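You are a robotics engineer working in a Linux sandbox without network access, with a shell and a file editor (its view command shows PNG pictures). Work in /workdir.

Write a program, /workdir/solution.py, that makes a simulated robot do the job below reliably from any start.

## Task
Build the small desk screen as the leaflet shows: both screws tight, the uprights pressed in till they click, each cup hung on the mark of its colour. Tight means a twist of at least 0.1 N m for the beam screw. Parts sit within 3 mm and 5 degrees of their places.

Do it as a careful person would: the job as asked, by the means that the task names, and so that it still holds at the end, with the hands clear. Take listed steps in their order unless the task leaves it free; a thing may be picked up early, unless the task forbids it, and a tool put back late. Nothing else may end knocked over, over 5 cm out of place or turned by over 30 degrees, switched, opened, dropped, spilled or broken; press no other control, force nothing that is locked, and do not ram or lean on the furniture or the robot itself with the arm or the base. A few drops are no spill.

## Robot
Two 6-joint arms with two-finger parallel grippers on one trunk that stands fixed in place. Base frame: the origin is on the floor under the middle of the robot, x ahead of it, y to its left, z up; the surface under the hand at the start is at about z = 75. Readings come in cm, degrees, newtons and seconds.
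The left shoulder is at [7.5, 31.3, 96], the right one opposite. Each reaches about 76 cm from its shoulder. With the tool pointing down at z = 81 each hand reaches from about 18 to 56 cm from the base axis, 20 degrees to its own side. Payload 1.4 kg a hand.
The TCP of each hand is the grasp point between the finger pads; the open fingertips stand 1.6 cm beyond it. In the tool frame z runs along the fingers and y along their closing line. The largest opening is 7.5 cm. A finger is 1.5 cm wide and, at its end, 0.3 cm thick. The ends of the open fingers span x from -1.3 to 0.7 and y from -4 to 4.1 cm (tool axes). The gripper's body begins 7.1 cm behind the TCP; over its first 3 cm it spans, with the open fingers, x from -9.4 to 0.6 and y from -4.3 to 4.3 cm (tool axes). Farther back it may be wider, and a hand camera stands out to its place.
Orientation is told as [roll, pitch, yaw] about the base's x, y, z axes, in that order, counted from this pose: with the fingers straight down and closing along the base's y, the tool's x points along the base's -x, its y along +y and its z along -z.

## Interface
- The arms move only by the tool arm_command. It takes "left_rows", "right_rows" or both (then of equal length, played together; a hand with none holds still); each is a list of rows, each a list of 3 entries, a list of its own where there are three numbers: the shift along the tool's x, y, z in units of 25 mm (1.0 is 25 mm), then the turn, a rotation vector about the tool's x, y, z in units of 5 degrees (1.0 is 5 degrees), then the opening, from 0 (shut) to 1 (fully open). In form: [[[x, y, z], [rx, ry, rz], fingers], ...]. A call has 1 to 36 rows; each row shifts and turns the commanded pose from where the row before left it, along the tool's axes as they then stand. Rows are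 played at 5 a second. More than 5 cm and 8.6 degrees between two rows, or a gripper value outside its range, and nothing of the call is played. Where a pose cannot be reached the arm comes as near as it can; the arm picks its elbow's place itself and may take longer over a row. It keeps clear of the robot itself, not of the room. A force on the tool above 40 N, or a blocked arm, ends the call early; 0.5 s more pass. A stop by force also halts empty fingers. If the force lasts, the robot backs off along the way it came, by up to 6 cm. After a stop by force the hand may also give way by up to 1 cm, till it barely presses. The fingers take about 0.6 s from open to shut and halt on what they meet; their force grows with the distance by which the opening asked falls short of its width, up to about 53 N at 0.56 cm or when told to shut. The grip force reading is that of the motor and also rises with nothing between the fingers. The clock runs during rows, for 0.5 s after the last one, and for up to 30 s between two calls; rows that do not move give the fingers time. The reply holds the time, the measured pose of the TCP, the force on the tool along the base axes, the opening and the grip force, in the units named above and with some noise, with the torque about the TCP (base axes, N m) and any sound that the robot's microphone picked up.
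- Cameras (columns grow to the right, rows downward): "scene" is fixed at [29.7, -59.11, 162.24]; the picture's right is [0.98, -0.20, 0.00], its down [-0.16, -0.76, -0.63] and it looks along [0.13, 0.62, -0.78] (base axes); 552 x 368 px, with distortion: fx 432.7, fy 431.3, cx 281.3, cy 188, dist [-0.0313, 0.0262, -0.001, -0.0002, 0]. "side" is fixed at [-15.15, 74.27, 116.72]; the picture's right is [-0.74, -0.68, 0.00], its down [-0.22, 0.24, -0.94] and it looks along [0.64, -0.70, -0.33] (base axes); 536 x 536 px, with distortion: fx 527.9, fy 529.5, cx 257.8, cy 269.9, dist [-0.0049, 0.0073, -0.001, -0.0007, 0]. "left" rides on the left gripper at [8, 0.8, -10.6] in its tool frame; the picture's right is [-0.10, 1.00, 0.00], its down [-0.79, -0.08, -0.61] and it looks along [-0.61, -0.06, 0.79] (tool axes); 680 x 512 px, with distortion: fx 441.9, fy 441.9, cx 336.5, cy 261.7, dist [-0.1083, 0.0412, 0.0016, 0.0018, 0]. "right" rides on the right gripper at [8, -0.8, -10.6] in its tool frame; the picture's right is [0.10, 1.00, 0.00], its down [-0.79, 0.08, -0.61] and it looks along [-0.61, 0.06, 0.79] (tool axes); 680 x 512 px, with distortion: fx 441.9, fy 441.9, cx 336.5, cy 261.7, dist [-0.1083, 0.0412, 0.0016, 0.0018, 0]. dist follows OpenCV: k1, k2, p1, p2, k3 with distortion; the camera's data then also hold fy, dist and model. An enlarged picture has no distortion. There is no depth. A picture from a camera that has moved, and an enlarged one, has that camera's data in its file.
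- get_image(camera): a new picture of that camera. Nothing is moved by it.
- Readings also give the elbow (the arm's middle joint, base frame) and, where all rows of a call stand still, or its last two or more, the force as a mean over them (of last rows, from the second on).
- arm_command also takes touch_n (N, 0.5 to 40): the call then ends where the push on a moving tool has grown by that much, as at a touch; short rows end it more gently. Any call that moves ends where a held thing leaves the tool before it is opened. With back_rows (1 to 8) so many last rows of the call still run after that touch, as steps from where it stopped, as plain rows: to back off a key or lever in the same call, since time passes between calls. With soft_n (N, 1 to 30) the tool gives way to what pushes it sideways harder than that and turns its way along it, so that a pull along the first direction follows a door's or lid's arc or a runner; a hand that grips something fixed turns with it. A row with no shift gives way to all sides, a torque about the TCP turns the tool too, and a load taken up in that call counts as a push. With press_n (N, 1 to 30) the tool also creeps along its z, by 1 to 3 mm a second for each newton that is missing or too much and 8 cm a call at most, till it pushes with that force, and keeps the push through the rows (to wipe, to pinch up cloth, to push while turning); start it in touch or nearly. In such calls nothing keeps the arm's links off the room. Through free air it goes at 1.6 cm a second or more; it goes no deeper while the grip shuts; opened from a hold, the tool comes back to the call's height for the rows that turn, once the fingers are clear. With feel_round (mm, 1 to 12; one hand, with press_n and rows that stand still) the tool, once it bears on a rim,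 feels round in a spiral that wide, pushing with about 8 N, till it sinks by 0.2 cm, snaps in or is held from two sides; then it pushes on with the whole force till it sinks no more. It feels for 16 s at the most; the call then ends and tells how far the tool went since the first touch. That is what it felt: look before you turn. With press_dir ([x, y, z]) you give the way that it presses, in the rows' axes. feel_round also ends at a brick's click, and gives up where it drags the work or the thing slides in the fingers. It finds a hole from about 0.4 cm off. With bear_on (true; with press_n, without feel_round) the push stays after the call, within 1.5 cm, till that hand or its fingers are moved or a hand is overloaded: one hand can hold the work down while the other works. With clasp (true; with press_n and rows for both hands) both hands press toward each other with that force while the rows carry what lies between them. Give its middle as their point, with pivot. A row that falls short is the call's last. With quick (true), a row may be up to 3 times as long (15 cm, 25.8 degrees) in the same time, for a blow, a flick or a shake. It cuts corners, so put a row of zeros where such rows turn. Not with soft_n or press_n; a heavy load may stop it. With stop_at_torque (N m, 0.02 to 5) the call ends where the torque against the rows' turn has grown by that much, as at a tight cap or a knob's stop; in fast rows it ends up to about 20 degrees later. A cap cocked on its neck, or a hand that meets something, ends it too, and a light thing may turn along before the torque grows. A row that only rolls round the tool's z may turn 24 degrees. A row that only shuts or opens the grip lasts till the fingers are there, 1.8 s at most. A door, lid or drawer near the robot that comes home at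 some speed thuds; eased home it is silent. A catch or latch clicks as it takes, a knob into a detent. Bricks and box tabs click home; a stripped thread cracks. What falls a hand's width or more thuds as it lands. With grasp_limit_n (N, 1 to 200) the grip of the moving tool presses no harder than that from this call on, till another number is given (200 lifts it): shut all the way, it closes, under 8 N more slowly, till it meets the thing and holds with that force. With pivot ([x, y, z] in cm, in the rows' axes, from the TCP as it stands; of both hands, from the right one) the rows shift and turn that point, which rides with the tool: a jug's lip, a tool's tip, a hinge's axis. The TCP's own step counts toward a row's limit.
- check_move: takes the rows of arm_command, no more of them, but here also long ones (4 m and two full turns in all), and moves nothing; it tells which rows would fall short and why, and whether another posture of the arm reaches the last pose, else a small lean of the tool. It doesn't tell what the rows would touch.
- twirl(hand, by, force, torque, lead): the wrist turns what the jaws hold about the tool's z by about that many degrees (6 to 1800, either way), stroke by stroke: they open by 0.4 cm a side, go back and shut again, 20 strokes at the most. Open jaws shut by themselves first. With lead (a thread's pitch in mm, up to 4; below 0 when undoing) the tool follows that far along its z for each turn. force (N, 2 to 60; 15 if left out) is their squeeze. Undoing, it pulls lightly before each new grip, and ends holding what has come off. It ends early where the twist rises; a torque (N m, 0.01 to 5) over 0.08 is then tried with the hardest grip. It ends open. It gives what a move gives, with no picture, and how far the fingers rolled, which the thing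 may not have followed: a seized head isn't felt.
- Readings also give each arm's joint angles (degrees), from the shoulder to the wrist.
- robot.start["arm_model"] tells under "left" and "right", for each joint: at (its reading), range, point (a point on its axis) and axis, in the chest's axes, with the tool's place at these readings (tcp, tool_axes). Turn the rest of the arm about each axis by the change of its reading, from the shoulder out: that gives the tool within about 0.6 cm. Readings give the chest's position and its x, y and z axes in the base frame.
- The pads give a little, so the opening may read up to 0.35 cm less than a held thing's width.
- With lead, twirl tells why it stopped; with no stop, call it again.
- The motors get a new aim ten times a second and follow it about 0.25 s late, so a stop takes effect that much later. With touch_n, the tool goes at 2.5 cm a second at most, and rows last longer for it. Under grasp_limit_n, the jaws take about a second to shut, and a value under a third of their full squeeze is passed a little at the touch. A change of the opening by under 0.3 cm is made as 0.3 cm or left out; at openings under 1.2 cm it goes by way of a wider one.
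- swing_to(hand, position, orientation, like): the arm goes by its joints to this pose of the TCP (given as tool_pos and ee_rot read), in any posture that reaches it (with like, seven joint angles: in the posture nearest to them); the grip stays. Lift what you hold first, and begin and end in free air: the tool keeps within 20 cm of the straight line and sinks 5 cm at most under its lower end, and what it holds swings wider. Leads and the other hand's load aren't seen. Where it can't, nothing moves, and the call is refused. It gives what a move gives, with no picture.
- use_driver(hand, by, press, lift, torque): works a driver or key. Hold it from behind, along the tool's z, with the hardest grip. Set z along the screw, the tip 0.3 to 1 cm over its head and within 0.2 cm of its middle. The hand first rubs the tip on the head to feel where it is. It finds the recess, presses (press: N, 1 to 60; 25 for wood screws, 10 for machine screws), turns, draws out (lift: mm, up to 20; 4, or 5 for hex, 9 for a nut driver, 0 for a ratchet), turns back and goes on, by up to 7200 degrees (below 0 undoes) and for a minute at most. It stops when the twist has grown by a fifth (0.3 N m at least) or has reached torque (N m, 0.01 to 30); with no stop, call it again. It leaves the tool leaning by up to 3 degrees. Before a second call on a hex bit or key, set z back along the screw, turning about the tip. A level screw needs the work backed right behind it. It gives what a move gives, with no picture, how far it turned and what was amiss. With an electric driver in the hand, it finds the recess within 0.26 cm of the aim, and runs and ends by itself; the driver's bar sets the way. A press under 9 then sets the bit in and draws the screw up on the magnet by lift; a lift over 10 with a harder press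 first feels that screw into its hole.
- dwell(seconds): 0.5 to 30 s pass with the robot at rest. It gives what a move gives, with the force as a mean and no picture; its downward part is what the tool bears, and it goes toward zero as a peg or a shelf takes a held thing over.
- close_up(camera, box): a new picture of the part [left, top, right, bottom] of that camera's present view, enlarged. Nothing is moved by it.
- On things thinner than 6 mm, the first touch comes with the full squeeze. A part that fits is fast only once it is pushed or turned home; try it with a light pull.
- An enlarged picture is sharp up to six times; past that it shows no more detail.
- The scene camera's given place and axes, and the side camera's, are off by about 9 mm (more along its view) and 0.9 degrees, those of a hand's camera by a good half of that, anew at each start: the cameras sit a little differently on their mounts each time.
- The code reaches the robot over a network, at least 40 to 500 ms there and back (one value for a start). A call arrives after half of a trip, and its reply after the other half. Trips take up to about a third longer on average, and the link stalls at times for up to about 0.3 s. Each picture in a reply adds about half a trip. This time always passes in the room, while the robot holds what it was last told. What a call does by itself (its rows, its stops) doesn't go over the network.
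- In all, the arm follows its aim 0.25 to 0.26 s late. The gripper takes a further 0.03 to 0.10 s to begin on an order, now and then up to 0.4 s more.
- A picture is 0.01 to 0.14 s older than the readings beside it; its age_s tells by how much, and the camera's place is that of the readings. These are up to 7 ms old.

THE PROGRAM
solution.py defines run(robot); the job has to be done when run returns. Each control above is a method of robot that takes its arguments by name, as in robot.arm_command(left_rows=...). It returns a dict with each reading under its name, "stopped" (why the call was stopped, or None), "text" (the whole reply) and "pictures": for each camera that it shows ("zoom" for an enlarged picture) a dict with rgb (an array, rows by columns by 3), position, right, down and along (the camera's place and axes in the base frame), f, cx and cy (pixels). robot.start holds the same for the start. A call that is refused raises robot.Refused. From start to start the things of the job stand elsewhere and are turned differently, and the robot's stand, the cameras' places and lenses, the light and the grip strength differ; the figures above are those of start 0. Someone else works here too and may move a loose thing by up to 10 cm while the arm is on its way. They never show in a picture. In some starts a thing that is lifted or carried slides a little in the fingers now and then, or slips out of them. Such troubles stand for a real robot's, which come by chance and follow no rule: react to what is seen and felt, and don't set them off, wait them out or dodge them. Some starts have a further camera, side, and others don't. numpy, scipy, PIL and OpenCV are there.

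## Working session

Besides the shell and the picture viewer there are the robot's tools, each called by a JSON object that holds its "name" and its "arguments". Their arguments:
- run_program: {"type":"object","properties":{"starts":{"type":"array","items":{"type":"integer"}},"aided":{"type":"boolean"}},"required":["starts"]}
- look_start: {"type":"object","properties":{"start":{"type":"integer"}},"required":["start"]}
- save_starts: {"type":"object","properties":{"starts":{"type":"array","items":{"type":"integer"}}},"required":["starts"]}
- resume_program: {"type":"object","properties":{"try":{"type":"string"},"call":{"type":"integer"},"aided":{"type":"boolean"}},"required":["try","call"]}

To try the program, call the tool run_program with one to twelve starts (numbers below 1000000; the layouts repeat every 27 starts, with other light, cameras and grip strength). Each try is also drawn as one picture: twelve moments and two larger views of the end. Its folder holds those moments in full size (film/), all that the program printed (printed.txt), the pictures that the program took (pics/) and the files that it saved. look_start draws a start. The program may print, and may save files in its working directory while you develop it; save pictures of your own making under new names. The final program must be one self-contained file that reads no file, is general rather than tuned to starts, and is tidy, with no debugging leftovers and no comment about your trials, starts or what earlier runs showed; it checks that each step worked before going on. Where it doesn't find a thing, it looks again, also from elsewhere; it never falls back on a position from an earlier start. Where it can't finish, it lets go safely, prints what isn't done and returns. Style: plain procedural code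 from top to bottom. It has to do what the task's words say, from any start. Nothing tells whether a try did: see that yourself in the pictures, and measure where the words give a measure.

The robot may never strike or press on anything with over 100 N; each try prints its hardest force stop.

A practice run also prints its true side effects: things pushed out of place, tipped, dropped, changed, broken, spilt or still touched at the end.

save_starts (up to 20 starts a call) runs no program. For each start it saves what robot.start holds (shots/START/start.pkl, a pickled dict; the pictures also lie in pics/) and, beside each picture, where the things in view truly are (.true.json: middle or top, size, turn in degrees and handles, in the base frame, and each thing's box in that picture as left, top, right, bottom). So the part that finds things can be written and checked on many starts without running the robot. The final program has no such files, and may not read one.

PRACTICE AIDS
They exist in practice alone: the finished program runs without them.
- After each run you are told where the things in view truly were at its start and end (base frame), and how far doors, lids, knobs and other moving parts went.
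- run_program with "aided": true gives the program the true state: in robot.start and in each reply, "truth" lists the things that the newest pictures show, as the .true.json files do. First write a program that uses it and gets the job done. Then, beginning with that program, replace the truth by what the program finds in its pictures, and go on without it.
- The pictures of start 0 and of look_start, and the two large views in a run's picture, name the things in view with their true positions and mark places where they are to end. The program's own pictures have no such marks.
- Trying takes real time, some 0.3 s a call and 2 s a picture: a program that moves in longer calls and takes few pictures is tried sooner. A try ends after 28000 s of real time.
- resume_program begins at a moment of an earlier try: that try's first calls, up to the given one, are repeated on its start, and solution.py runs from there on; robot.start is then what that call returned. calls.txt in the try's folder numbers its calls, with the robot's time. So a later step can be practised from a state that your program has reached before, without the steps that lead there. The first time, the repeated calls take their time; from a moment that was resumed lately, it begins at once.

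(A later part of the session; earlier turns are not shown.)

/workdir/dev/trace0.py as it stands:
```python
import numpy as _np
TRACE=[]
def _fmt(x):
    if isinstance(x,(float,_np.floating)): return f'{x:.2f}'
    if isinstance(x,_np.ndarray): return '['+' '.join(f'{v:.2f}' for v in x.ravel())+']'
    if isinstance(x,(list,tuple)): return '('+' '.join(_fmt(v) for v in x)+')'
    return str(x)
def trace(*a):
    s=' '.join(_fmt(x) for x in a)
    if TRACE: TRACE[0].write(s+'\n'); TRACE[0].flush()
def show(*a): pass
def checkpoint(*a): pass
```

```bash
cd /workdir/runs; for d in 035*; do echo "## $d"; grep -h "^PUT\|DROPPED\|FIND AGAIN\|^FOUND\|SLIPPED\|STOPPED\|REFUSED\|Error\|^END\|heard\|CHECKPOINT \(survey\|haul\|parked\)" $d/trace.txt | sed 's/; the commanded.*//; s/ ((.*//' | cut -c1-110 | tr '\n' '|' ; echo; cat $d/printed.txt | tail -3; done
```

```text
## 035_start1
CHECKPOINT survey call 33 t 72.50 cpu 19.50|CHECKPOINT parked_beam call 67 t 148.40 cpu 25.87|CHECKPOINT parked_rail call 89 t 194.30 cpu 30.85|CHECKPOINT parked_pen call 111 t 241.90 cpu 35.00|CHECKPOINT haul call 216 t 402.00 cpu 47.56|  SLIPPED spacer 1 0.52 1.12 0.99 [0.32 0.20 0.12 1.73 -1.20 -0.06]|  SLIPPED spacer 1 0.71 0.52 0.89 [-0.10 -0.16 0.10 -1.26 1.36 0.07]|  SLIPPED spacer 1 0.70 6.69 0.97 [0.30 0.23 0.06 1.64 -1.86 -0.17]|  SLIPPED spacer 1 0.66 9.36 0.92 [-0.30 -0.25 -0.05 -1.38 2.14 0.21]|  SLIPPED spacer 1 0.58 7.79 0.98 [0.37 0.29 0.05 1.63 -2.04 -0.92]|  SLIPPED spacer 1 0.61 10.75 0.90 [-0.36 -0.27 -0.03 -1.81 1.80 0.12]|  SLIPPED spacer 1 0.72 8.94 1.00 [0.27 0.23 0.05 1.82 -1.78 -0.67]|  SLIPPED spacer 1 0.69 7.26 0.92 [-0.26 -0.22 -0.03 -1.76 1.80 0.12]|  SLIPPED spacer 1 0.51 2.33 0.98 [0.30 0.25 0.06 1.80 -1.93 -0.74]|  SLIPPED spacer 1 0.77 4.58 0.94 [-0.23 -0.18 -0.11 -0.95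 1.35 0.15]|  SLIPPED spacer 1 0.73 2.97 0.91 [0.20 0.17 0.07 1.36 -1.73 -0.56]|PUT spacer 1 True|  SLIPPED spacer 2 0.70 2.64 0.96 [0.20 0.07 -0.05 0.49 -0.90 -0.07]|PUT spacer 2 True|PUT beam True|  SLIPPED screw 1 0.58 0.05 0.86 [0.02 -0.01 0.08 -0.02 -0.07 -0.00]|PUT screw 1 True|PUT screw 2 True|  SLIPPED upright 1 0.75 4.16 0.88 [0.28 0.09 0.05 0.12 1.34 0.10]|REPLY 1220 arm_command heard: snap|PUT upright 1 True|PUT upright 2 False|PUT upright 2 False|PUT upright 2 False|REPLY 1321 arm_command heard: snap|PUT upright 2 True|PUT brown slat False|  SLIPPED brown slat 0.69 0.37 0.97 [0.10 -0.01 -0.76 -1.22 -2.34 -0.62]|PUT brown slat False|PUT brown slat False|PUT brown slat False|  SLIPPED brown slat 0.58 0.60 0.92 [0.04 -0.04 -1.10 -0.50 -1.63 -0.54]|  SLIPPED brown slat 0.46 26.22 0.73 [0.06 0.40 1.13 6.01 -2.51 0.05]|  SLIPPED brown slat 0.51 0.82 0.87 [-0.46 -0.58 -1.46 -5.14 5.34 -0.65]|  SLIPPED brown slat 0.32 7.74 0.75 [0.06 0.40 1.51 4.01 -5.35 0.63]|REPLY 1518 arm_command heard: thud|PUT brown slat False|END calls 1530 t 2406.00 cpu 237.66|
Not done: brown slat, beige slat, teal slat, rail, pen, clip, note
## 035_start2
CHECKPOINT survey call 32 t 79.80 cpu 20.17|STOPPED right stopped in row 1 (right hand): the force on the tool passed its limit at 40 N (the readings are |CHECKPOINT parked_beam call 58 t 147.90 cpu 27.92|CHECKPOINT parked_rail call 88 t 213.10 cpu 33.56|CHECKPOINT parked_pen call 116 t 273.00 cpu 38.67|STOPPED right stopped in row 6 (right hand): the arm was blocked|CHECKPOINT haul call 215 t 443.20 cpu 51.33|  SLIPPED spacer 1 0.55 6.41 0.93 [0.49 0.10 0.20 0.30 -2.00 -1.51]|  SLIPPED spacer 1 0.86 30.77 0.99 [-0.51 -0.12 -0.18 -0.41 2.00 0.27]|  SLIPPED spacer 1 0.70 16.61 0.90 [0.49 0.13 0.16 -0.10 -1.22 -0.92]|  SLIPPED spacer 1 0.72 1.69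 0.94 [0.25 0.07 0.22 0.19 -1.88 -1.05]|  SLIPPED spacer 1 0.78 26.90 0.99 [-0.59 -0.20 -0.15 -0.21 2.23 0.43]|  SLIPPED spacer 1 0.46 7.61 0.93 [0.50 0.18 0.18 0.11 -2.23 -0.68]|  SLIPPED spacer 1 0.84 27.70 0.99 [-0.50 -0.18 -0.16 -0.11 2.22 0.43]|  SLIPPED spacer 1 0.52 14.44 0.94 [0.57 0.20 0.17 0.30 -2.16 -0.88]|  SLIPPED spacer 1 0.76 28.31 1.00 [-0.58 -0.22 -0.15 -0.26 2.15 0.38]|  SLIPPED spacer 1 0.69 12.19 0.92 [0.49 0.16 0.19 -0.19 -2.13 -0.30]|  SLIPPED spacer 1 0.85 29.53 1.00 [-0.53 -0.17 -0.17 0.21 2.11 0.59]|  SLIPPED spacer 1 0.53 7.04 0.92 [0.50 0.19 0.20 -0.07 -2.24 0.58]|  SLIPPED spacer 1 0.84 29.89 0.99 [-0.52 -0.19 -0.18 0.07 2.23 0.49]|  SLIPPED spacer 1 0.64 12.42 0.93 [0.54 0.19 0.19 0.17 -2.22 -0.91]|  SLIPPED spacer 1 0.82 29.21 1.00 [-0.54 -0.20 -0.16 -0.14 2.19 0.43]|  SLIPPED spacer 1 0.52 11.60 0.92 [0.54 0.20 0.19 0.33 -2.25 -0.47]|  SLIPPED spacer 1 0.80 28.11 1.00 [-0.55 -0.21 -0.16 -0.35 2.25 0.36]|  SLIPPED spacer 1 0.57 10.81 0.90 [0.55 0.20 0.21 0.32 -2.14 -0.45]|  SLIPPED spacer 1 0.65 25.47 0.99 [-0.56 -0.21 -0.19 -0.30 2.14 0.35]|  SLIPPED spacer 1 0.67 15.28 0.95 [0.56 0.22 0.19 0.11 -2.26 -1.33]|  SLIPPED spacer 1 0.68 23.82 1.00 [-0.58 -0.23 -0.16 -0.11 2.25 0.44]|  SLIPPED spacer 1 0.60 7.91 0.94 [0.49 0.20 0.20 0.12 -2.29 -0.70]|  SLIPPED spacer 1 0.86 30.60 1.00 [-0.48 -0.20 -0.18 -0.12 2.28 0.47]|  SLIPPED spacer 1 0.54 18.16 0.86 [0.59 0.24 0.18 -0.26 -2.14 -0.38]|  SLIPPED spacer 1 0.65 21.29 0.99 [-0.61 -0.25 -0.16 0.25 2.15 0.59]|  SLIPPED spacer 1 0.49 8.56 0.95 [0.50 0.20 0.19 0.22 -2.28 -0.48]|  SLIPPED spacer 1 0.82 24.66 1.00 [-0.51 -0.21 -0.16 -0.19 2.26 0.44]|  SLIPPED spacer 1 0.54 10.34 0.94 [0.53 0.21 0.18 0.51 -2.26 -0.34]|  SLIPPED spacer 1 0.81 28.66 1.00 [-0.52 -0.22 -0.17 -0.51 2.24 0.32]|  SLIPPED spacer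 1 0.72 17.29 0.88 [0.54 0.21 0.18 -0.48 -2.09 -0.54]|  SLIPPED spacer 1 0.79 23.74 0.99 [-0.54 -0.19 -0.17 0.51 2.08 0.72]|  SLIPPED spacer 1 0.59 12.14 0.91 [0.53 0.21 0.19 -0.31 -2.21 0.83]|  SLIPPED spacer 1 0.66 18.60 0.99 [-0.53 -0.19 -0.17 0.36 2.16 0.55]|PUT spacer 1 True|  SLIPPED spacer 2 0.47 1.95 0.88 [0.40 -0.09 -0.01 -1.30 -3.45 1.07]|  SLIPPED spacer 2 0.75 14.25 0.95 [-0.39 0.10 0.06 1.49 2.73 0.15]|  SLIPPED spacer 2 0.42 5.12 0.66 [0.34 -0.09 -0.07 -0.74 -2.37 0.04]|  SLIPPED spacer 2 0.75 5.29 0.95 [-0.32 0.08 0.10 0.86 2.35 -0.02]|  SLIPPED spacer 2 0.46 3.48 0.88 [0.33 -0.11 -0.15 -1.28 -3.78 0.04]|  SLIPPED spacer 2 0.64 7.18 0.96 [-0.33 0.11 0.18 1.32 3.71 -0.03]|  SLIPPED spacer 2 0.44 3.94 0.84 [0.33 -0.10 -0.18 -0.99 -3.76 0.08]|  SLIPPED spacer 2 0.61 11.25 0.95 [-0.30 0.10 0.20 1.25 3.63 -0.06]|  SLIPPED spacer 2 0.41 9.29 0.77 [0.31 -0.12 -0.19 -1.48 -3.43 -0.00]|  SLIPPED spacer 2 0.70 3.37 0.96 [-0.31 0.13 0.23 1.34 3.52 -0.01]|  SLIPPED spacer 2 0.19 0.96 0.94 [0.19 -0.06 -0.13 -0.49 -1.59 0.03]|PUT spacer 2 True|  SLIPPED beam 0.70 7.06 0.88 [-0.05 0.00 -0.12 -0.07 0.15 -0.00]|PUT beam True|STOPPED left stopped in row 4 (left hand): the held thing left the tool|PUT screw 1 True|STOPPED left stopped in row 2 (left hand): the held thing left the tool|STOPPED left stopped in row 2 (left hand): the held thing left the tool|PUT screw 2 True|REPLY 1346 arm_command heard: snap|PUT upright 1 True|  SLIPPED upright 2 0.67 3.01 0.82 [0.03 0.10 -0.02 0.15 0.13 -0.05]|REPLY 1414 arm_command heard: snap|PUT upright 2 True|PUT brown slat False|PUT brown slat False|  SLIPPED brown slat 0.63 0.44 0.80 [-0.03 -0.05 -0.30 1.06 0.64 -0.06]|PUT brown slat False|  SLIPPED brown slat 0.60 0.48 0.77 [-0.02 -0.05 -0.24 1.28 0.36 -0.03]|PUT brown slat False|  SLIPPED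 brown slat 0.51 0.45 0.80 [-0.03 -0.05 -0.22 1.19 0.75 -0.18]|  SLIPPED brown slat 0.54 0.02 0.88 [-0.40 0.01 -1.05 -1.25 6.21 0.68]|PUT brown slat False|END calls 1543 t 2639.50 cpu 209.61|
Not done: brown slat, beige slat, teal slat, rail, pen, clip, note
## 035_start3
CHECKPOINT survey call 31 t 74.10 cpu 16.83|CHECKPOINT parked_beam call 55 t 132.60 cpu 23.11|CHECKPOINT parked_rail call 82 t 189.00 cpu 28.80|CHECKPOINT parked_pen call 107 t 239.70 cpu 32.93|STOPPED right stopped in row 9 (right hand): the arm was blocked|STOPPED right stopped in row 10 (right hand): the arm was blocked|CHECKPOINT haul call 209 t 392.90 cpu 45.44|  SLIPPED spacer 1 0.61 5.45 0.97 [0.37 0.22 0.10 1.48 -1.94 0.05]|  SLIPPED spacer 1 0.69 16.76 0.95 [-0.39 -0.23 -0.08 -1.12 2.25 0.22]|  SLIPPED spacer 1 0.60 9.99 0.96 [0.38 0.23 0.09 1.12 -2.50 -0.38]|  SLIPPED spacer 1 0.69 16.58 0.96 [-0.38 -0.23 -0.07 -1.18 2.46 0.24]|  SLIPPED spacer 1 0.49 7.95 0.98 [0.39 0.25 0.09 1.17 -2.53 -0.41]|  SLIPPED spacer 1 0.79 14.86 0.97 [-0.38 -0.25 -0.07 -1.19 2.35 0.22]|PUT spacer 1 True|TypeError: can't multiply sequence by non-int of type 'numpy.bool'|END calls 275 t 508.20 cpu 59.31|
           ~~~~~~~~~~~~~~~~~~~~~~^~~~~~~~~~~~~~~~~~~~~~~~~~~~~~~~~~~~~~~~~~~~~~~
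TypeError: can't multiply sequence by non-int of type 'numpy.bool'

## 035_start4
CHECKPOINT survey call 29 t 78.90 cpu 16.66|CHECKPOINT parked_beam call 53 t 146.90 cpu 22.92|CHECKPOINT parked_rail call 74 t 197.80 cpu 27.89|CHECKPOINT parked_pen call 95 t 252.00 cpu 35.56|STOPPED right stopped in row 6 (right hand): the arm was blocked|STOPPED right stopped in row 8 (right hand): the arm was blocked|STOPPED right stopped in row 8 (right hand): the arm was blocked|CHECKPOINT haul call 196 t 442.00 cpu 50.41|PUT spacer 1 True|  SLIPPED spacer 2 0.59 4.45 0.99 [0.28 0.28 0.02 2.45 -2.12 1.29]|  SLIPPED spacer 2 0.64 4.20 0.94 [-0.23 -0.24 -0.01 -1.14 1.98 0.30]|  SLIPPED spacer 2 0.60 3.42 0.98 [0.23 0.21 -0.04 1.50 -2.54 2.59]|  SLIPPED spacer 2 0.62 2.74 0.91 [-0.21 -0.18 0.05 -1.80 1.99 -0.26]|  SLIPPED spacer 2 0.71 0.84 0.98 [0.10 0.13 0.01 1.57 -1.75 0.33]|  SLIPPED spacer 2 0.64 4.24 0.93 [-0.15 -0.15 0.03 -1.63 2.02 -0.23]|  SLIPPED spacer 2 0.64 2.65 0.99 [0.21 0.16 0.03 1.39 -2.13 1.42]|  SLIPPED spacer 2 0.63 3.34 0.92 [-0.22 -0.16 -0.01 -0.85 2.61 0.03]|  SLIPPED spacer 2 0.65 0.51 0.97 [0.19 0.14 -0.02 1.26 -2.19 0.23]|  SLIPPED spacer 2 0.65 2.14 0.91 [-0.18 -0.14 0.04 -1.23 2.25 -0.15]|  SLIPPED spacer 2 0.66 2.50 0.99 [0.22 0.14 -0.08 1.20 -2.53 0.11]|  SLIPPED spacer 2 0.55 0.60 0.94 [-0.29 -0.16 0.14 -2.25 3.01 -0.31]|  SLIPPED spacer 2 0.60 13.30 0.72 [0.34 0.30 0.08 2.75 -3.08 2.85]|PUT spacer 2 True|PUT beam True|PUT screw 1 True|  SLIPPED screw 2 0.44 0.14 0.67 [-0.49 -0.06 0.03 -0.10 1.17 -0.05]|  SLIPPED screw 2 0.78 8.30 0.95 [0.65 0.08 -0.25 0.83 -1.31 0.13]|  SLIPPED screw 2 0.47 2.02 0.72 [-0.86 -0.11 -0.38 0.08 1.77 -0.08]|  SLIPPED screw 2 0.37 3.32 0.93 [0.95 0.11 0.26 0.24 -1.76 0.11]|  SLIPPED screw 2 0.65 4.53 0.87 [-0.62 -0.09 0.18 -0.17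 0.55 -0.03]|  SLIPPED screw 2 0.63 11.99 0.96 [0.63 0.10 -0.19 -0.11 -0.33 0.09]|  SLIPPED screw 2 0.60 0.43 0.78 [-0.18 -0.02 -0.10 -0.01 1.32 -0.05]|PUT screw 2 False|STOPPED left stopped in row 26 (left hand): the force on the tool passed its limit at 40 N (the readings are f|REPLY 1020 arm_command heard: thud|  SLIPPED screw 2 0.47 14.74 0.74 [0.39 0.17 -1.63 0.01 5.48 0.51]|PUT screw 2 False|PUT screw 2 False|PUT screw 2 False|PUT screw 2 False|END calls 1035 t 1807.20 cpu 161.18|
Not done: screw 2, upright 1, upright 2, brown slat, beige slat, teal slat, rail, pen, clip, note
## 035_start5
CHECKPOINT survey call 29 t 61.80 cpu 15.90|CHECKPOINT parked_beam call 56 t 126.70 cpu 22.94|CHECKPOINT parked_rail call 86 t 193.30 cpu 32.78|CHECKPOINT parked_pen call 111 t 251.70 cpu 38.66|CHECKPOINT haul call 214 t 407.50 cpu 52.57|PUT spacer 1 True|  SLIPPED spacer 2 0.79 4.00 1.00 [0.21 0.15 -0.06 1.96 -2.02 0.59]|  SLIPPED spacer 2 0.77 9.16 0.97 [-0.09 -0.10 0.06 -1.84 1.23 -0.69]|PUT spacer 2 True|PUT beam True|PUT screw 1 True|PUT screw 2 True|REPLY 1133 arm_command heard: snap|PUT upright 1 True|REPLY 1210 arm_command heard: snap|PUT upright 2 True|  SLIPPED brown slat 0.31 6.35 0.62 [-0.71 0.09 -1.11 2.41 13.79 -1.57]|  SLIPPED brown slat 0.69 0.66 0.82 [0.05 -0.04 -0.32 0.13 -1.25 0.72]|STOPPED left stopped in row 7 (left hand): the arm was blocked (forearm on the robot's body)|PUT brown slat False|  SLIPPED brown slat 0.61 0.34 0.98 [0.13 -0.02 -0.73 -0.57 -2.80 -0.78]|  SLIPPED brown slat 0.42 34.67 0.86 [0.15 0.31 0.76 4.28 -2.80 0.75]|  SLIPPED brown slat 0.35 3.05 0.67 [-0.05 -0.09 -0.63 0.70 0.67 0.55]|  SLIPPED brown slat 0.42 0.24 0.69 [-0.02 0.00 -0.03 -0.37 3.20 0.46]|  SLIPPED brown slat 0.50 0.67 0.64 [0.09 -0.01 -0.14 0.17 -1.25 0.16]|PUT brown slat True|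  SLIPPED beige slat 0.64 0.99 0.83 [0.06 0.07 -0.33 -1.64 -1.07 0.66]|  SLIPPED beige slat 0.62 0.20 0.76 [0.32 -0.03 -0.90 0.16 -5.11 0.42]|  SLIPPED beige slat 0.36 19.68 0.70 [-0.27 -0.38 1.22 -3.66 6.15 0.03]|  SLIPPED beige slat 0.61 1.46 1.00 [0.40 0.06 -1.34 0.14 -5.74 -0.43]|  SLIPPED beige slat 0.80 0.27 1.00 [0.19 0.01 -0.51 -0.10 -2.10 -0.25]|  SLIPPED beige slat 0.38 0.49 0.66 [-0.97 0.55 -2.81 3.79 8.44 -1.47]|  SLIPPED beige slat 0.16 2.90 1.00 [-0.43 0.22 0.42 1.15 3.27 -0.68]|PUT beige slat False|FIND AGAIN beige slat [36.60 1.41 86.97]|FOUND beige slat True [37.67 -2.98 75.60] 90.00|PUT beige slat False|PUT beige slat False|PUT beige slat False|PUT beige slat False|END calls 2139 t 2843.20 cpu 307.17|
Not done: beige slat, teal slat, rail, pen, clip, note
## 035_start6
CHECKPOINT survey call 25 t 58.90 cpu 15.27|CHECKPOINT parked_beam call 51 t 126.50 cpu 19.53|CHECKPOINT parked_rail call 71 t 174.20 cpu 24.22|  SLIPPED pen 0.91 46.49 0.90 [0.29 0.22 -0.08 0.00 0.03 1.46]|CHECKPOINT parked_pen call 95 t 228.60 cpu 29.83|CHECKPOINT haul call 173 t 363.90 cpu 40.18|  SLIPPED spacer 1 0.73 22.83 0.94 [0.51 0.13 0.07 -0.20 -1.99 -0.20]|  SLIPPED spacer 1 0.71 16.22 0.96 [-0.53 -0.12 -0.04 0.48 2.10 0.29]|  SLIPPED spacer 1 0.80 29.97 0.99 [0.57 0.14 0.08 -0.10 -2.21 -0.18]|  SLIPPED spacer 1 0.67 21.26 0.95 [-0.56 -0.16 -0.04 -0.08 2.17 0.07]|  SLIPPED spacer 1 0.79 29.61 0.97 [0.57 0.13 0.08 -0.02 -2.28 -0.16]|  SLIPPED spacer 1 0.67 25.01 0.92 [-0.49 -0.12 -0.10 0.40 1.67 0.21]|  SLIPPED spacer 1 0.79 20.54 0.97 [0.50 0.15 0.10 0.10 -1.65 -0.05]|  SLIPPED spacer 1 0.70 17.34 0.96 [-0.58 -0.15 -0.04 -0.18 2.27 0.04]|PUT spacer 1 True|  SLIPPED spacer 2 0.77 4.75 0.96 [0.53 0.05 0.14 0.39 -0.70 -0.31]|  SLIPPED spacer 2 0.75 18.63 0.93 [-0.53 -0.05 -0.13 -0.52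 0.71 -0.42]|PUT spacer 2 True|PUT beam True|STOPPED left stopped in row 2 (left hand): the held thing left the tool|STOPPED left stopped in row 2 (left hand): the held thing left the tool|STOPPED left stopped in row 2 (left hand): the held thing left the tool|STOPPED left stopped in row 2 (left hand): the held thing left the tool|STOPPED left stopped in row 2 (left hand): the force on the tool passed its limit at 40 N (the readings are fr|PUT screw 1 False|STOPPED left stopped in row 6 (left hand): the held thing left the tool|STOPPED left stopped in row 6 (left hand): the held thing left the tool|STOPPED left stopped in row 5 (left hand): the held thing left the tool|STOPPED left stopped in row 4 (left hand): the held thing left the tool|STOPPED left stopped in row 10 (left hand): the held thing left the tool|STOPPED left stopped in row 10 (left hand): the held thing left the tool|PUT screw 1 False|STOPPED left stopped in row 4 (left hand): the held thing left the tool|STOPPED left stopped in row 2 (left hand): the held thing left the tool|STOPPED left stopped in row 2 (left hand): the held thing left the tool|STOPPED left stopped in row 3 (left hand): the held thing left the tool|PUT screw 1 False|STOPPED left stopped in row 5 (left hand): the held thing left the tool|STOPPED left stopped in row 6 (left hand): the held thing left the tool|STOPPED left stopped in row 2 (left hand): the held thing left the tool|STOPPED left stopped in row 2 (left hand): the held thing left the tool|PUT screw 1 False|STOPPED left stopped in row 8 (left hand): the held thing left the tool|PUT screw 1 False|END calls 2456 t 4028.60 cpu 217.15|
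Not done: screw 1, screw 2, upright 1, upright 2, brown slat, beige slat, teal slat, rail, pen, clip, note
```

```bash
cd /workdir/runs; for d in 035*; do echo "$d $(stat -c %y $d/solution.py | cut -c12-19) first $(ls -tr --time-style=+%T -l $d/ov_* | head -1 | awk '{print $6}') last $(ls -tr --time-style=+%T -l $d/ov_* | tail -1| awk '{print $6}') pics $(ls $d/pics/*.png | wc -l) $(awk '{print $4}' $d/calls.txt | sort | uniq -c | tr -s ' \n' ' ')"; done; ls -tr --time-style=+%T -l 035_start5/cp_* | awk '{printf "%s %s %s; ", $6,$7,$8}' | sed 's/035_start5.cp_//g'; echo;  grep CHECKPOINT 035_start5/trace.txt | sed 's/CHECKPOINT//; s/cpu.*//' | tr '\n' ';'
```

```text
035_start1 08:42:58 first 08:43:20 last 09:47:27 pics 424  962 arm_command 169 close_up 251 get_image 148 swing_to 
035_start2 08:43:16 first 08:43:42 last 09:47:23 pics 408  966 arm_command 156 close_up 248 get_image 173 swing_to 
035_start3 08:42:59 first 08:43:22 last 08:53:32 pics 83  165 arm_command 9 close_up 70 get_image 31 swing_to 
035_start4 08:42:59 first 08:43:23 last 09:28:51 pics 330  624 arm_command 131 close_up 195 get_image 85 swing_to 
035_start5 08:42:56 first 08:43:13 last 09:57:39 pics 580  1407 arm_command 231 close_up 345 get_image 156 swing_to 
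035_start6 08:43:14 first 08:43:42 last 10:25:29 pics 470  1648 arm_command 206 close_up 260 get_image 342 swing_to 
08:44:05 survey.pkl ; 08:45:28 parked_beam.pkl ; 08:46:41 parked_rail.pkl ; 08:47:50 parked_pen.pkl ; 08:51:20 haul.pkl ; 08:52:56 entered_spacer 1.pkl; 08:53:41 done_spacer 1.pkl; 08:55:54 entered_spacer 2.pkl; 08:56:45 done_spacer 2.pkl; 09:00:12 entered_beam.pkl ; 09:01:07 done_beam.pkl ; 09:03:11 entered_screw 1.pkl; 09:04:09 in_screw 1.pkl; 09:13:53 done_screw 1.pkl; 09:14:59 entered_screw 2.pkl; 09:15:24 in_screw 2.pkl; 09:25:11 done_screw 2.pkl; 09:26:58 entered_upright 1.pkl; 09:27:58 done_upright 1.pkl; 09:29:49 entered_upright 2.pkl; 09:30:57 done_upright 2.pkl; 09:50:01 entered_brown slat.pkl; 09:51:41 done_brown slat.pkl; 09:54:42 entered_beige slat.pkl; 
 survey call 29 t 61.80 ; parked_beam call 56 t 126.70 ; parked_rail call 86 t 193.30 ; parked_pen call 111 t 251.70 ; haul call 214 t 407.50 ; entered_spacer 1 call 259 t 474.80 ; done_spacer 1 call 275 t 506.90 ; entered_spacer 2 call 340 t 590.60 ; done_spacer 2 call 356 t 622.50 ; entered_beam call 466 t 737.00 ; done_beam call 484 t 769.20 ; entered_screw 1 call 547 t 840.80 ; in_screw 1 call 557 t 859.80 ; done_screw 1 call 785 t 1197.10 ; entered_screw 2 call 836 t 1253.50 ; in_screw 2 call 846 t 1269.30 ; done_screw 2 call 1065 t 1596.20 ; entered_upright 1 call 1126 t 1665.40 ; done_upright 1 call 1143 t 1702.30 ; entered_upright 2 call 1200 t 1779.30 ; done_upright 2 call 1219 t 1814.20 ; entered_brown slat call 1944 t 2513.70 ; done_brown slat call 1968 t 2562.00 ; entered_beige slat call 2071 t 2697.10 ;
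```

```bash
cd /workdir/dev; wc -l *.py; ls /workdir/runs | tail -12; cat x1.py
```

```text
   175 belief.py
   115 build.py
    61 devlib.py
    73 devrun.py
    42 e1.py
     4 ed.py
   219 find.py
   100 geo.py
   142 grasp.py
   173 handle.py
   107 haul.py
   107 kin.py
    21 lay.py
    67 look.py
    21 map.py
   147 mate.py
    12 mk.py
    24 mont.py
   145 move.py
    28 off.py
    15 ortho.py
   121 parts.py
   117 plan.py
    82 screw.py
   175 see.py
    93 shapes.py
   110 survey.py
    13 t1.py
    17 t10.py
    22 t11.py
    18 t12.py
    49 t13.py
    25 t14.py
    24 t15.py
    20 t2.py
    14 t3.py
    12 t4.py
    27 t5.py
    13 t6.py
    14 t7.py
    25 t8.py
     9 t9.py
    12 trace0.py
     3 x1.py
    17 x2.py
  2830 total
029_start0
030_start0
031_start0
032_start0
033_start0
034_start0
035_start1
035_start2
035_start3
035_start4
035_start5
035_start6
def body(robot):
    job(robot); final_truth(robot)
def run(robot): harness(robot,body)
```

```bash
cd /workdir/dev; cat geo.py shapes.py parts.py
```

```text
from trace0 import *
from itertools import product

import cv2
import numpy as np
from scipy.sparse.csgraph import dijkstra
from scipy.spatial import ConvexHull
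from scipy.spatial.transform import Rotation

# ---------------------------------------------------------------- geometry (cm, degrees)

HANDS = ("left", "right")
SIDE = {"left": 1, "right": -1}
OTHER = {"left": "right", "right": "left"}
TABLE = 75.0
X, Y, Z = np.eye(3)
DOWN = np.diag([-1.0, 1.0, -1.0])


def unit(v):
    return v / (np.linalg.norm(v, axis=-1, keepdims=True) + 1e-12)


def turn(axis, degrees):
    return cv2.Rodrigues(np.asarray(axis, float) * np.radians(degrees))[0]


def turn_vector(R):
    """The rotation vector of R, in degrees."""
    v = np.array([R[2, 1] - R[1, 2], R[0, 2] - R[2, 0], R[1, 0] - R[0, 1]]) / 2
    sine, cosine = np.linalg.norm(v), (np.trace(R) - 1) / 2
    if cosine < -0.99:
        return np.degrees(cv2.Rodrigues(np.ascontiguousarray(R))[0].ravel())
    return unit(v) * np.degrees(np.arctan2(sine, cosine))


def pose(R=np.eye(3), p=(0, 0, 0)):
    T = np.eye(4)
    T[:3, :3], T[:3, 3] = R, p
    return T


def shift(x=0.0, y=0.0, z=0.0):
    return pose(p=(x, y, z))


def spin(axis, degrees):
    return pose(turn(axis, degrees))


def flat_pose(x, y, yaw, z=TABLE):
    return pose(turn(Z, yaw), (x, y, z))


def flat_poses(places):
    """The poses of any number of places (x, y, yaw)."""
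    T, angle = np.zeros(places.shape[:-1] + (4, 4)) + np.eye(4), np.radians(places[..., 2])
    T[..., 0, 0], T[..., 0, 1], T[..., 1, 0], T[..., 1, 1] = np.cos(angle), -np.sin(angle), np.sin(angle), np.cos(angle)
    T[..., :2, 3] = places[..., :2]
    return T


def inverse(T):
    return pose(T[:3, :3].T, -T[:3, :3].T @ T[:3, 3])


def apply(T, points):
    return np.asarray(points, float) @ T[:3, :3].T + T[:3, 3]


def nudge(v):
    """The pose of a small motion: three shifts, then a rotation vector."""
    return pose(turn(v[3:], 1.0), v[:3])


def gap(A, B):
    """The small motion, in A's axes, that leads from A to B."""
    D = inverse(A) @ B
    return np.r_[D[:3, 3], turn_vector(D[:3, :3])]


def carry_over(T):
    """The matrix that tells a small motion of frame T in the axes that T is given in."""
    R, p = T[:3, :3], T[:3, 3]
    A = np.zeros((6, 6))
    A[:3, :3] = A[3:, 3:] = R
    A[:3, 3:] = np.radians(np.cross(p, R.T).T)
    return A


def yaw_of(T):
    return np.degrees(np.arctan2(T[1, 0], T[0, 0]))


def tilt_of(T):
    return np.degrees(np.arccos(np.clip(T[2, 2], -1, 1)))


def wrap(degrees, period=360.0):
    return (degrees + period / 2) % period - period / 2
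from geo import *
# ---------------------------------------------------------------- outlines of things
# An outline is a table of edge points: core point, tangent, the normals of the two faces that
# meet there, the rounding radius, a weight and the point's number along its edge.

STEP = 0.1


def edge_rows(points, tangent, first, second, radius, weight):
    rows = np.zeros((len(points), 15))
    rows[:, 3:6], rows[:, 6:9], rows[:, 9:12] = tangent, first, second
    rows[:, 0:3] = points - radius * (rows[:, 6:9] + rows[:, 9:12])
    rows[:, 12], rows[:, 13], rows[:, 14] = radius, weight, np.arange(len(points)) - len(points) // 2
    return rows


def line(a, b, first=Z, second=Z, radius=0.0, weight=1.0):
    a, b = np.array(a, float), np.array(b, float)
    length = np.linalg.norm(b - a)
    half = max(0, int((length / 2 - radius - 0.06) / STEP))
    along = length / 2 + STEP * np.arange(-half, half + 1)
    return edge_rows(a + along[:, None] * unit(b - a), unit(b - a), first, second, radius, weight)


def ring(centre, size, face=Z, hole=False, radius=0.0, weight=1.0, arc=(0, 360)):
    count = max(4, int(max(48 / 360, np.radians(size) / STEP) * (arc[1] - arc[0])))
    angle = np.radians(arc[0] + (np.arange(count) + 0.5) / count * (arc[1] - arc[0]))
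    out = np.c_[np.cos(angle), np.sin(angle), 0 * angle]
    return edge_rows(centre + size * out, np.cross(Z, out), face, -out if hole else out, radius, weight)


def rod(x, y, size, low, high, weight=1.0):
    rows = line((x, y, low), (x, y, high), 0 * Z, 0 * Z, 0.0, weight)
    rows[:, 12] = size
    return np.vstack([rows, rows * np.r_[np.ones(12), -1, 1, 1]])


def block_edges(low, high, radius=0.0, base=1.0):
    ends, rows = np.array([low, high], float), []
    for axis in range(3):
        u, v = (axis + 1) % 3, (axis + 2) % 3
        for i, j in ((0, 0), (0, 1), (1, 0), (1, 1)):
            a, b = ends.copy()
            a[u] = b[u] = ends[i, u]
            a[v] = b[v] = ends[j, v]
            weight = base if axis != 2 and a[2] == low[2] else 1.0
            rows.append(line(a, b, np.eye(3)[u] * (2 * i - 1), np.eye(3)[v] * (2 * j - 1), radius, weight))
    return np.vstack(rows)


def rounded_rim(x, y, corner, z, face=Z, radius=0.0, weight=1.0, hole=False):
    """The rim of a rectangle with round corners that spans the ranges x and y at height z."""
    rows, out = [], -1 if hole else 1
    for i, sign in enumerate((-1, 1)):
        rows.append(line((x[0] + corner, y[i], z), (x[1] - corner, y[i], z), face, out * sign * Y, radius, weight))
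        rows.append(line((x[i], y[0] + corner, z), (x[i], y[1] - corner, z), face, out * sign * X, radius, weight))
    if corner > 0.3:
        for k, (i, j) in enumerate(((1, 1), (0, 1), (0, 0), (1, 0))):
            centre = np.array([x[i] + corner * (1 - 2 * i), y[j] + corner * (1 - 2 * j), z])
            rows.append(ring(centre, corner, face, hole, radius, weight, (90 * k, 90 * k + 90)))
    return np.vstack(rows)


def box(low, high, cuts=()):
    """A convex solid: a box, from which planes may cut something off."""
    return np.array(low, float), np.array(high, float), np.reshape(cuts, (-1, 4))


def drum(x, y, size, low, high):
    out = np.array([turn(Z, 22.5 * k)[0] for k in range(16)])
    return box((x - size, y - size, low), (x + size, y + size, high), np.c_[out, -out @ (x, y, 0) - 0.98 * size])


def hull(points, swell):
    cuts = np.unique(ConvexHull(points).equations.round(4), axis=0) - [0, 0, 0, swell]
    return box(points.min(0) - swell, points.max(0) + swell, cuts)


def solid_distance(points, low, high, cuts):
    beyond = np.maximum(low - points, points - high)
    distance = np.linalg.norm(np.maximum(beyond, 0), axis=-1) + np.minimum(beyond.max(-1), 0)
    return np.maximum(distance, (points @ cuts[:, :3].T + cuts[:, 3]).max(-1)) if len(cuts) else distance


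def patch(colour, low, high, weight=1.0):
    """Points spread through a box that should all show one colour."""
    spread = (np.arange(1, 17)[:, None] * [0.618034, 0.414214, 0.732051]) % 1
    return colour, np.array(low) + spread * (np.array(high) - low), weight


def shape(solids, edges, patches=(), period=360):
    """A thing's solids, outline and colours; it looks the same after a turn by period (0: any turn)."""
    return {"solids": solids, "edges": np.vstack(edges), "patches": patches, "period": period}
from kin import *
# ---------------------------------------------------------------- the parts of the kit
# Each part has its origin in the middle of the face that it rests on; long parts lie along x.
# The screen's front is on the foot's -y side, and a cup's hook points along the cup's +y.

STUD, POST, MARK = 10.0, 17.2, 10.5
CUPS = {"pen": (2.3, 3.35, 8.9), "clip": (2.5, 3.35, 5.4), "note": (2.9, 3.15, 6.9)}
HOOK = 2.67
SPACERS, SCREWS, UPRIGHTS = ("spacer 1", "spacer 2"), ("screw 1", "screw 2"), ("upright 1", "upright 2")
SLATS = ("brown slat", "beige slat", "teal slat")
FITTINGS = {"screw 1": (7.26, -1.5, 3), "screw 2": (3.26, -1.5, 3), "upright 1": (-0.26, 1.5, 2.8), "upright 2": (-6.26, 1.5, 2.8)}


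def end_patches(colour, near, far, half, z):
    """Patches on the top of a long part: one all along it and one at each end."""
    return [patch(colour, (a, -half, z), (b, half, z)) for a, b in ((-far, far), (-far, -near), (near, far))]


def foot_shape():
    mark = [(-1.36, -2.64, 0.8), (1.36, -2.64, 0.8), (0, -4.6, 0.8)]
    edges = [rounded_rim((-17, 17), (-5.04, 5.04), 1.57, 0.8, Z, 0.2), rounded_rim((-17, 17), (-5.04, 5.04), 1.57, 0, -Z, 0.2, 0.3)]
    edges += [line(mark[i], mark[i - 1]) for i in range(3)]
    for x in (-STUD, STUD):
        edges += [rod(x, 0, 0.6, 0.8, 4.7, 0.5), ring((x, 0, 4.8), 0.6, radius=0.1), ring((x, 0, 4.8), 0.25, hole=True)]
    patches = [patch("dark", (-16, -4, 0.8), (16, 4, 0.8)), patch("yellow", (-0.3, -3.7, 0.8), (0.3, -3.0, 0.8), 0.2)]
    return shape([box((-17, -5, 0), (17, 5, 0.8))] + [drum(x, 0, 0.6, 0, 4.8) for x in (-STUD, STUD)], edges, patches)


def spacer_shape():
    edges = [ring((0, 0, 3), 2.6), ring((0, 0, 0), 2.6, -Z, radius=0.2, weight=0.5), rod(0, 0, 2.6, 0, 3)]
    return shape([drum(0, 0, 2.6, 0, 3)], edges, [patch("white", (-1.7, -1.7, 3), (1.7, 1.7, 3))], 0)


def beam_shape():
    low, high = (-19, -2, 0), (19, 2, 2.4)
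    holes = [ring((s * x, 0, 2.4), size, hole=True) for s in (-1, 1) for x, size in ((POST, 0.705), (STUD, 0.34))]
    return shape([box(low, high)], [block_edges(low, high, 0.025, 0.4)] + holes, end_patches("grey", 11, 16, 1.5, 2.4), 180)


def screw_shape():
    edges = [ring((0, 0, 0.41), 0.43), ring((0, 0, 0.29), 0.55, weight=0.5), ring((0, 0, 0), 0.55, -Z), rod(0, 0, 0.55, 0, 0.3),
             rod(0, 0, 0.29, -1.95, 0), ring((0, 0, -2), 0.29, -Z, radius=0.1)]
    solids = [drum(0, 0, 0.55, 0, 0.29), drum(0, 0, 0.43, 0, 0.41), drum(0, 0, 0.29, -2, 0)]
    return shape(solids, edges, [patch("grey", (-0.3, -0.3, 0.4), (0.3, 0.3, 0.4))], 0)


def upright_shape():
    base, peg = ((-1.39, -1.025, 0), (1.39, 1.025, 0.75)), ((-0.65, -0.65, -1.8), (0.65, 0.65, 0))
    flanges = [((-1.39, -1.025, 0.75), (1.39, -0.645, 14)), ((-1.39, 0.645, 0.75), (1.39, 1.025, 14))]
    solids = [box(*block) for block in flanges + [base, peg]] + [box((-0.38, -0.7, 0), (0.38, 0.7, 14.1)), drum(0, 0, 0.4, 14, 15.2)]
    edges = np.vstack([block_edges(*block, 0.03) for block in flanges + [base, peg]])
    edges = [edges[edges[:, 2] < 13.9], rod(0, 0, 0.405, 14.3, 15.15), ring((0, 0, 15.3), 0.405, radius=0.2)]
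    for a, b in product((-1, 1), repeat=2):
        edges.append(line((a * 0.38, b * 0.645, 0.8), (a * 0.38, b * 0.645, 14), a * X, -b * Y, weight=0.5))
        edges.append(line((-1.39, a * 0.85 + b * 0.17, 14.2), (1.39, a * 0.85 + b * 0.17, 14.2), Z, b * Y, 0.16))
    return shape(solids, edges, [patch("slate", (-0.5, 0, 1), (0.5, 0, 13))], 180)


def slat_shape(colour):
    low, high = (-16.68, -0.6, 0), (16.68, 0.6, 4.4)
    return shape([box(low, high)], [block_edges(low, high, 0.11, 0.6)], end_patches(colour, 13.5, 16.3, 0.15, 4.4), 180)


def rail_shape():
    low, high = (-19, -1.1, 0), (19, 1.1, 1.4)
    edges = [block_edges(low, high, 0.0, 0.4)] + [ring((x, 0, 1.4), 0.466, hole=True) for x in (-POST, POST)]
    edges += [line((x + side, -1.1, 1.4), (x + side, 1.1, 1.4)) for x in (-MARK, 0, MARK) for side in (-2.2, 2.2)]
    patches = [patch(colour, (x - 1.7, -0.7, 1.4), (x + 1.7, 0.7, 1.4)) for colour, x in (("blue", -MARK), ("yellow", 0), ("red", MARK))]
    return shape([box(low, high)], edges, patches)


def cup_shape(name, colour):
    half, length, top = CUPS[name]
    back, rim = length - HOOK, top - 0.4
    plate, lip = ((-1.5, back - 0.25, top - 0.35), (1.5, length, top)), ((-1.5, length - 0.25, top - 2), (1.5, length, top))
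    bumper = (-1.15, back, 0.3), (1.15, back + 0.5, 1)
    edges = [rounded_rim((-half, half), (-length, back), 0.57, rim, Z, 0.05),
             rounded_rim((0.3 - half, half - 0.3), (0.3 - length, back - 0.3), 0.4, rim, Z, 0.05, 0.5, True),
             rounded_rim((-half, half), (-length, back), 0.57, 0, -Z, 0.37, 0.4)]
    edges += [line((s * half, y, 0), (s * half, y, rim), s * X, out, 0.57) for s in (-1, 1) for y, out in ((-length, -Y), (back, Y))]
    for low, high in (plate, lip, bumper):
        rows = block_edges(low, high, 0.02)
        seam = (abs(rows[:, 1] - length + 0.25) < 0.05) & (rows[:, 2] > top - 0.1) & (abs(rows[:, 3]) > 0.9)
        edges.append(rows[~seam])
    solids = [box(*plate), box(*lip), box(*bumper), box((0.3 - half, 0.3 - length, 0), (half - 0.3, back - 0.3, 0.4))]
    solids += [box((0.4 - half, y, 0), (half - 0.4, y + 0.28, rim)) for y in (-length, back - 0.28)]
    solids += [box((x, 0.4 - length, 0), (x + 0.28, back - 0.4, rim)) for x in (-half, half - 0.28)]
    return shape(solids, edges, [patch(colour, (0.8 - half, 0.8 - length, 1), (half - 0.8, back - 0.8, rim)),
                                 patch(colour, (-1, back, top), (1, length - 0.4, top), 0.5)])


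def block_shape():
    low, high = (-9.26, -4.02, 0), (9.26, 4.02, 2.2)
    return shape([box(low, high)], [block_edges(low, high, 0.05, 0.4)], [patch("wood", (1.5, -3.5, 2.2), (8.8, 3.5, 2.2))], 180)


SHAPES = {"foot": foot_shape(), "beam": beam_shape(), "rail": rail_shape(), "block": block_shape(),
          "pen": cup_shape("pen", "blue"), "clip": cup_shape("clip", "yellow"), "note": cup_shape("note", "red"),
          "teal slat": slat_shape("teal"), "brown slat": slat_shape("brown"), "beige slat": slat_shape("beige"),
          "upright 1": upright_shape(), "upright 2": upright_shape(), "spacer 1": spacer_shape(), "spacer 2": spacer_shape(),
          "screw 1": screw_shape(), "screw 2": screw_shape()}
REST = [box((-10, -5.5, -0.6), (10, 5.5, 0))] + [box((x - 0.9, -5.5, 0), (x + 0.9, 5.5, 1.4)) for x in (-9, 9)]

# Where each part belongs, in the foot's axes.
SEATS = {"spacer 1": shift(-STUD, 0, 0.8), "spacer 2": shift(STUD, 0, 0.8), "beam": shift(z=3.8),
         "screw 1": shift(-STUD, 0, 6.2), "screw 2": shift(STUD, 0, 6.2), "upright 1": shift(-POST, 0, 6.2), "upright 2": shift(POST, 0, 6.2),
         "brown slat": shift(z=6.93), "beige slat": shift(z=11.33), "teal slat": shift(z=15.73), "rail": shift(z=20.4)}
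SEATS.update({name: shift(x, 1.46 - CUPS[name][1], 22.15 - CUPS[name][2]) for name, x in (("pen", -MARK), ("clip", 0), ("note", MARK))})


def group_shape(base, riders):
    """The shape of a thing together with the parts that stand on it, each at its offset."""
    members = [(SHAPES[name], np.array(offset)) for name, offset in {base: (0, 0, 0), **riders}.items()]
    solids = [box(low + offset, high + offset) for part, offset in members for low, high, _ in part["solids"]]
    patches = SHAPES[base]["patches"][:1] + [(colour, spots + offset, 0.5) for part, offset in members[1:]
                                             for colour, spots, _ in part["patches"][:1] if np.ptp(spots) > 2]
    return shape(solids, [part["edges"] + np.r_[offset, np.zeros(12)] for part, offset in members], patches)


def kind_of(name):
    return "slat" if name in SLATS else "cup" if name in CUPS else name.split()[0]
```

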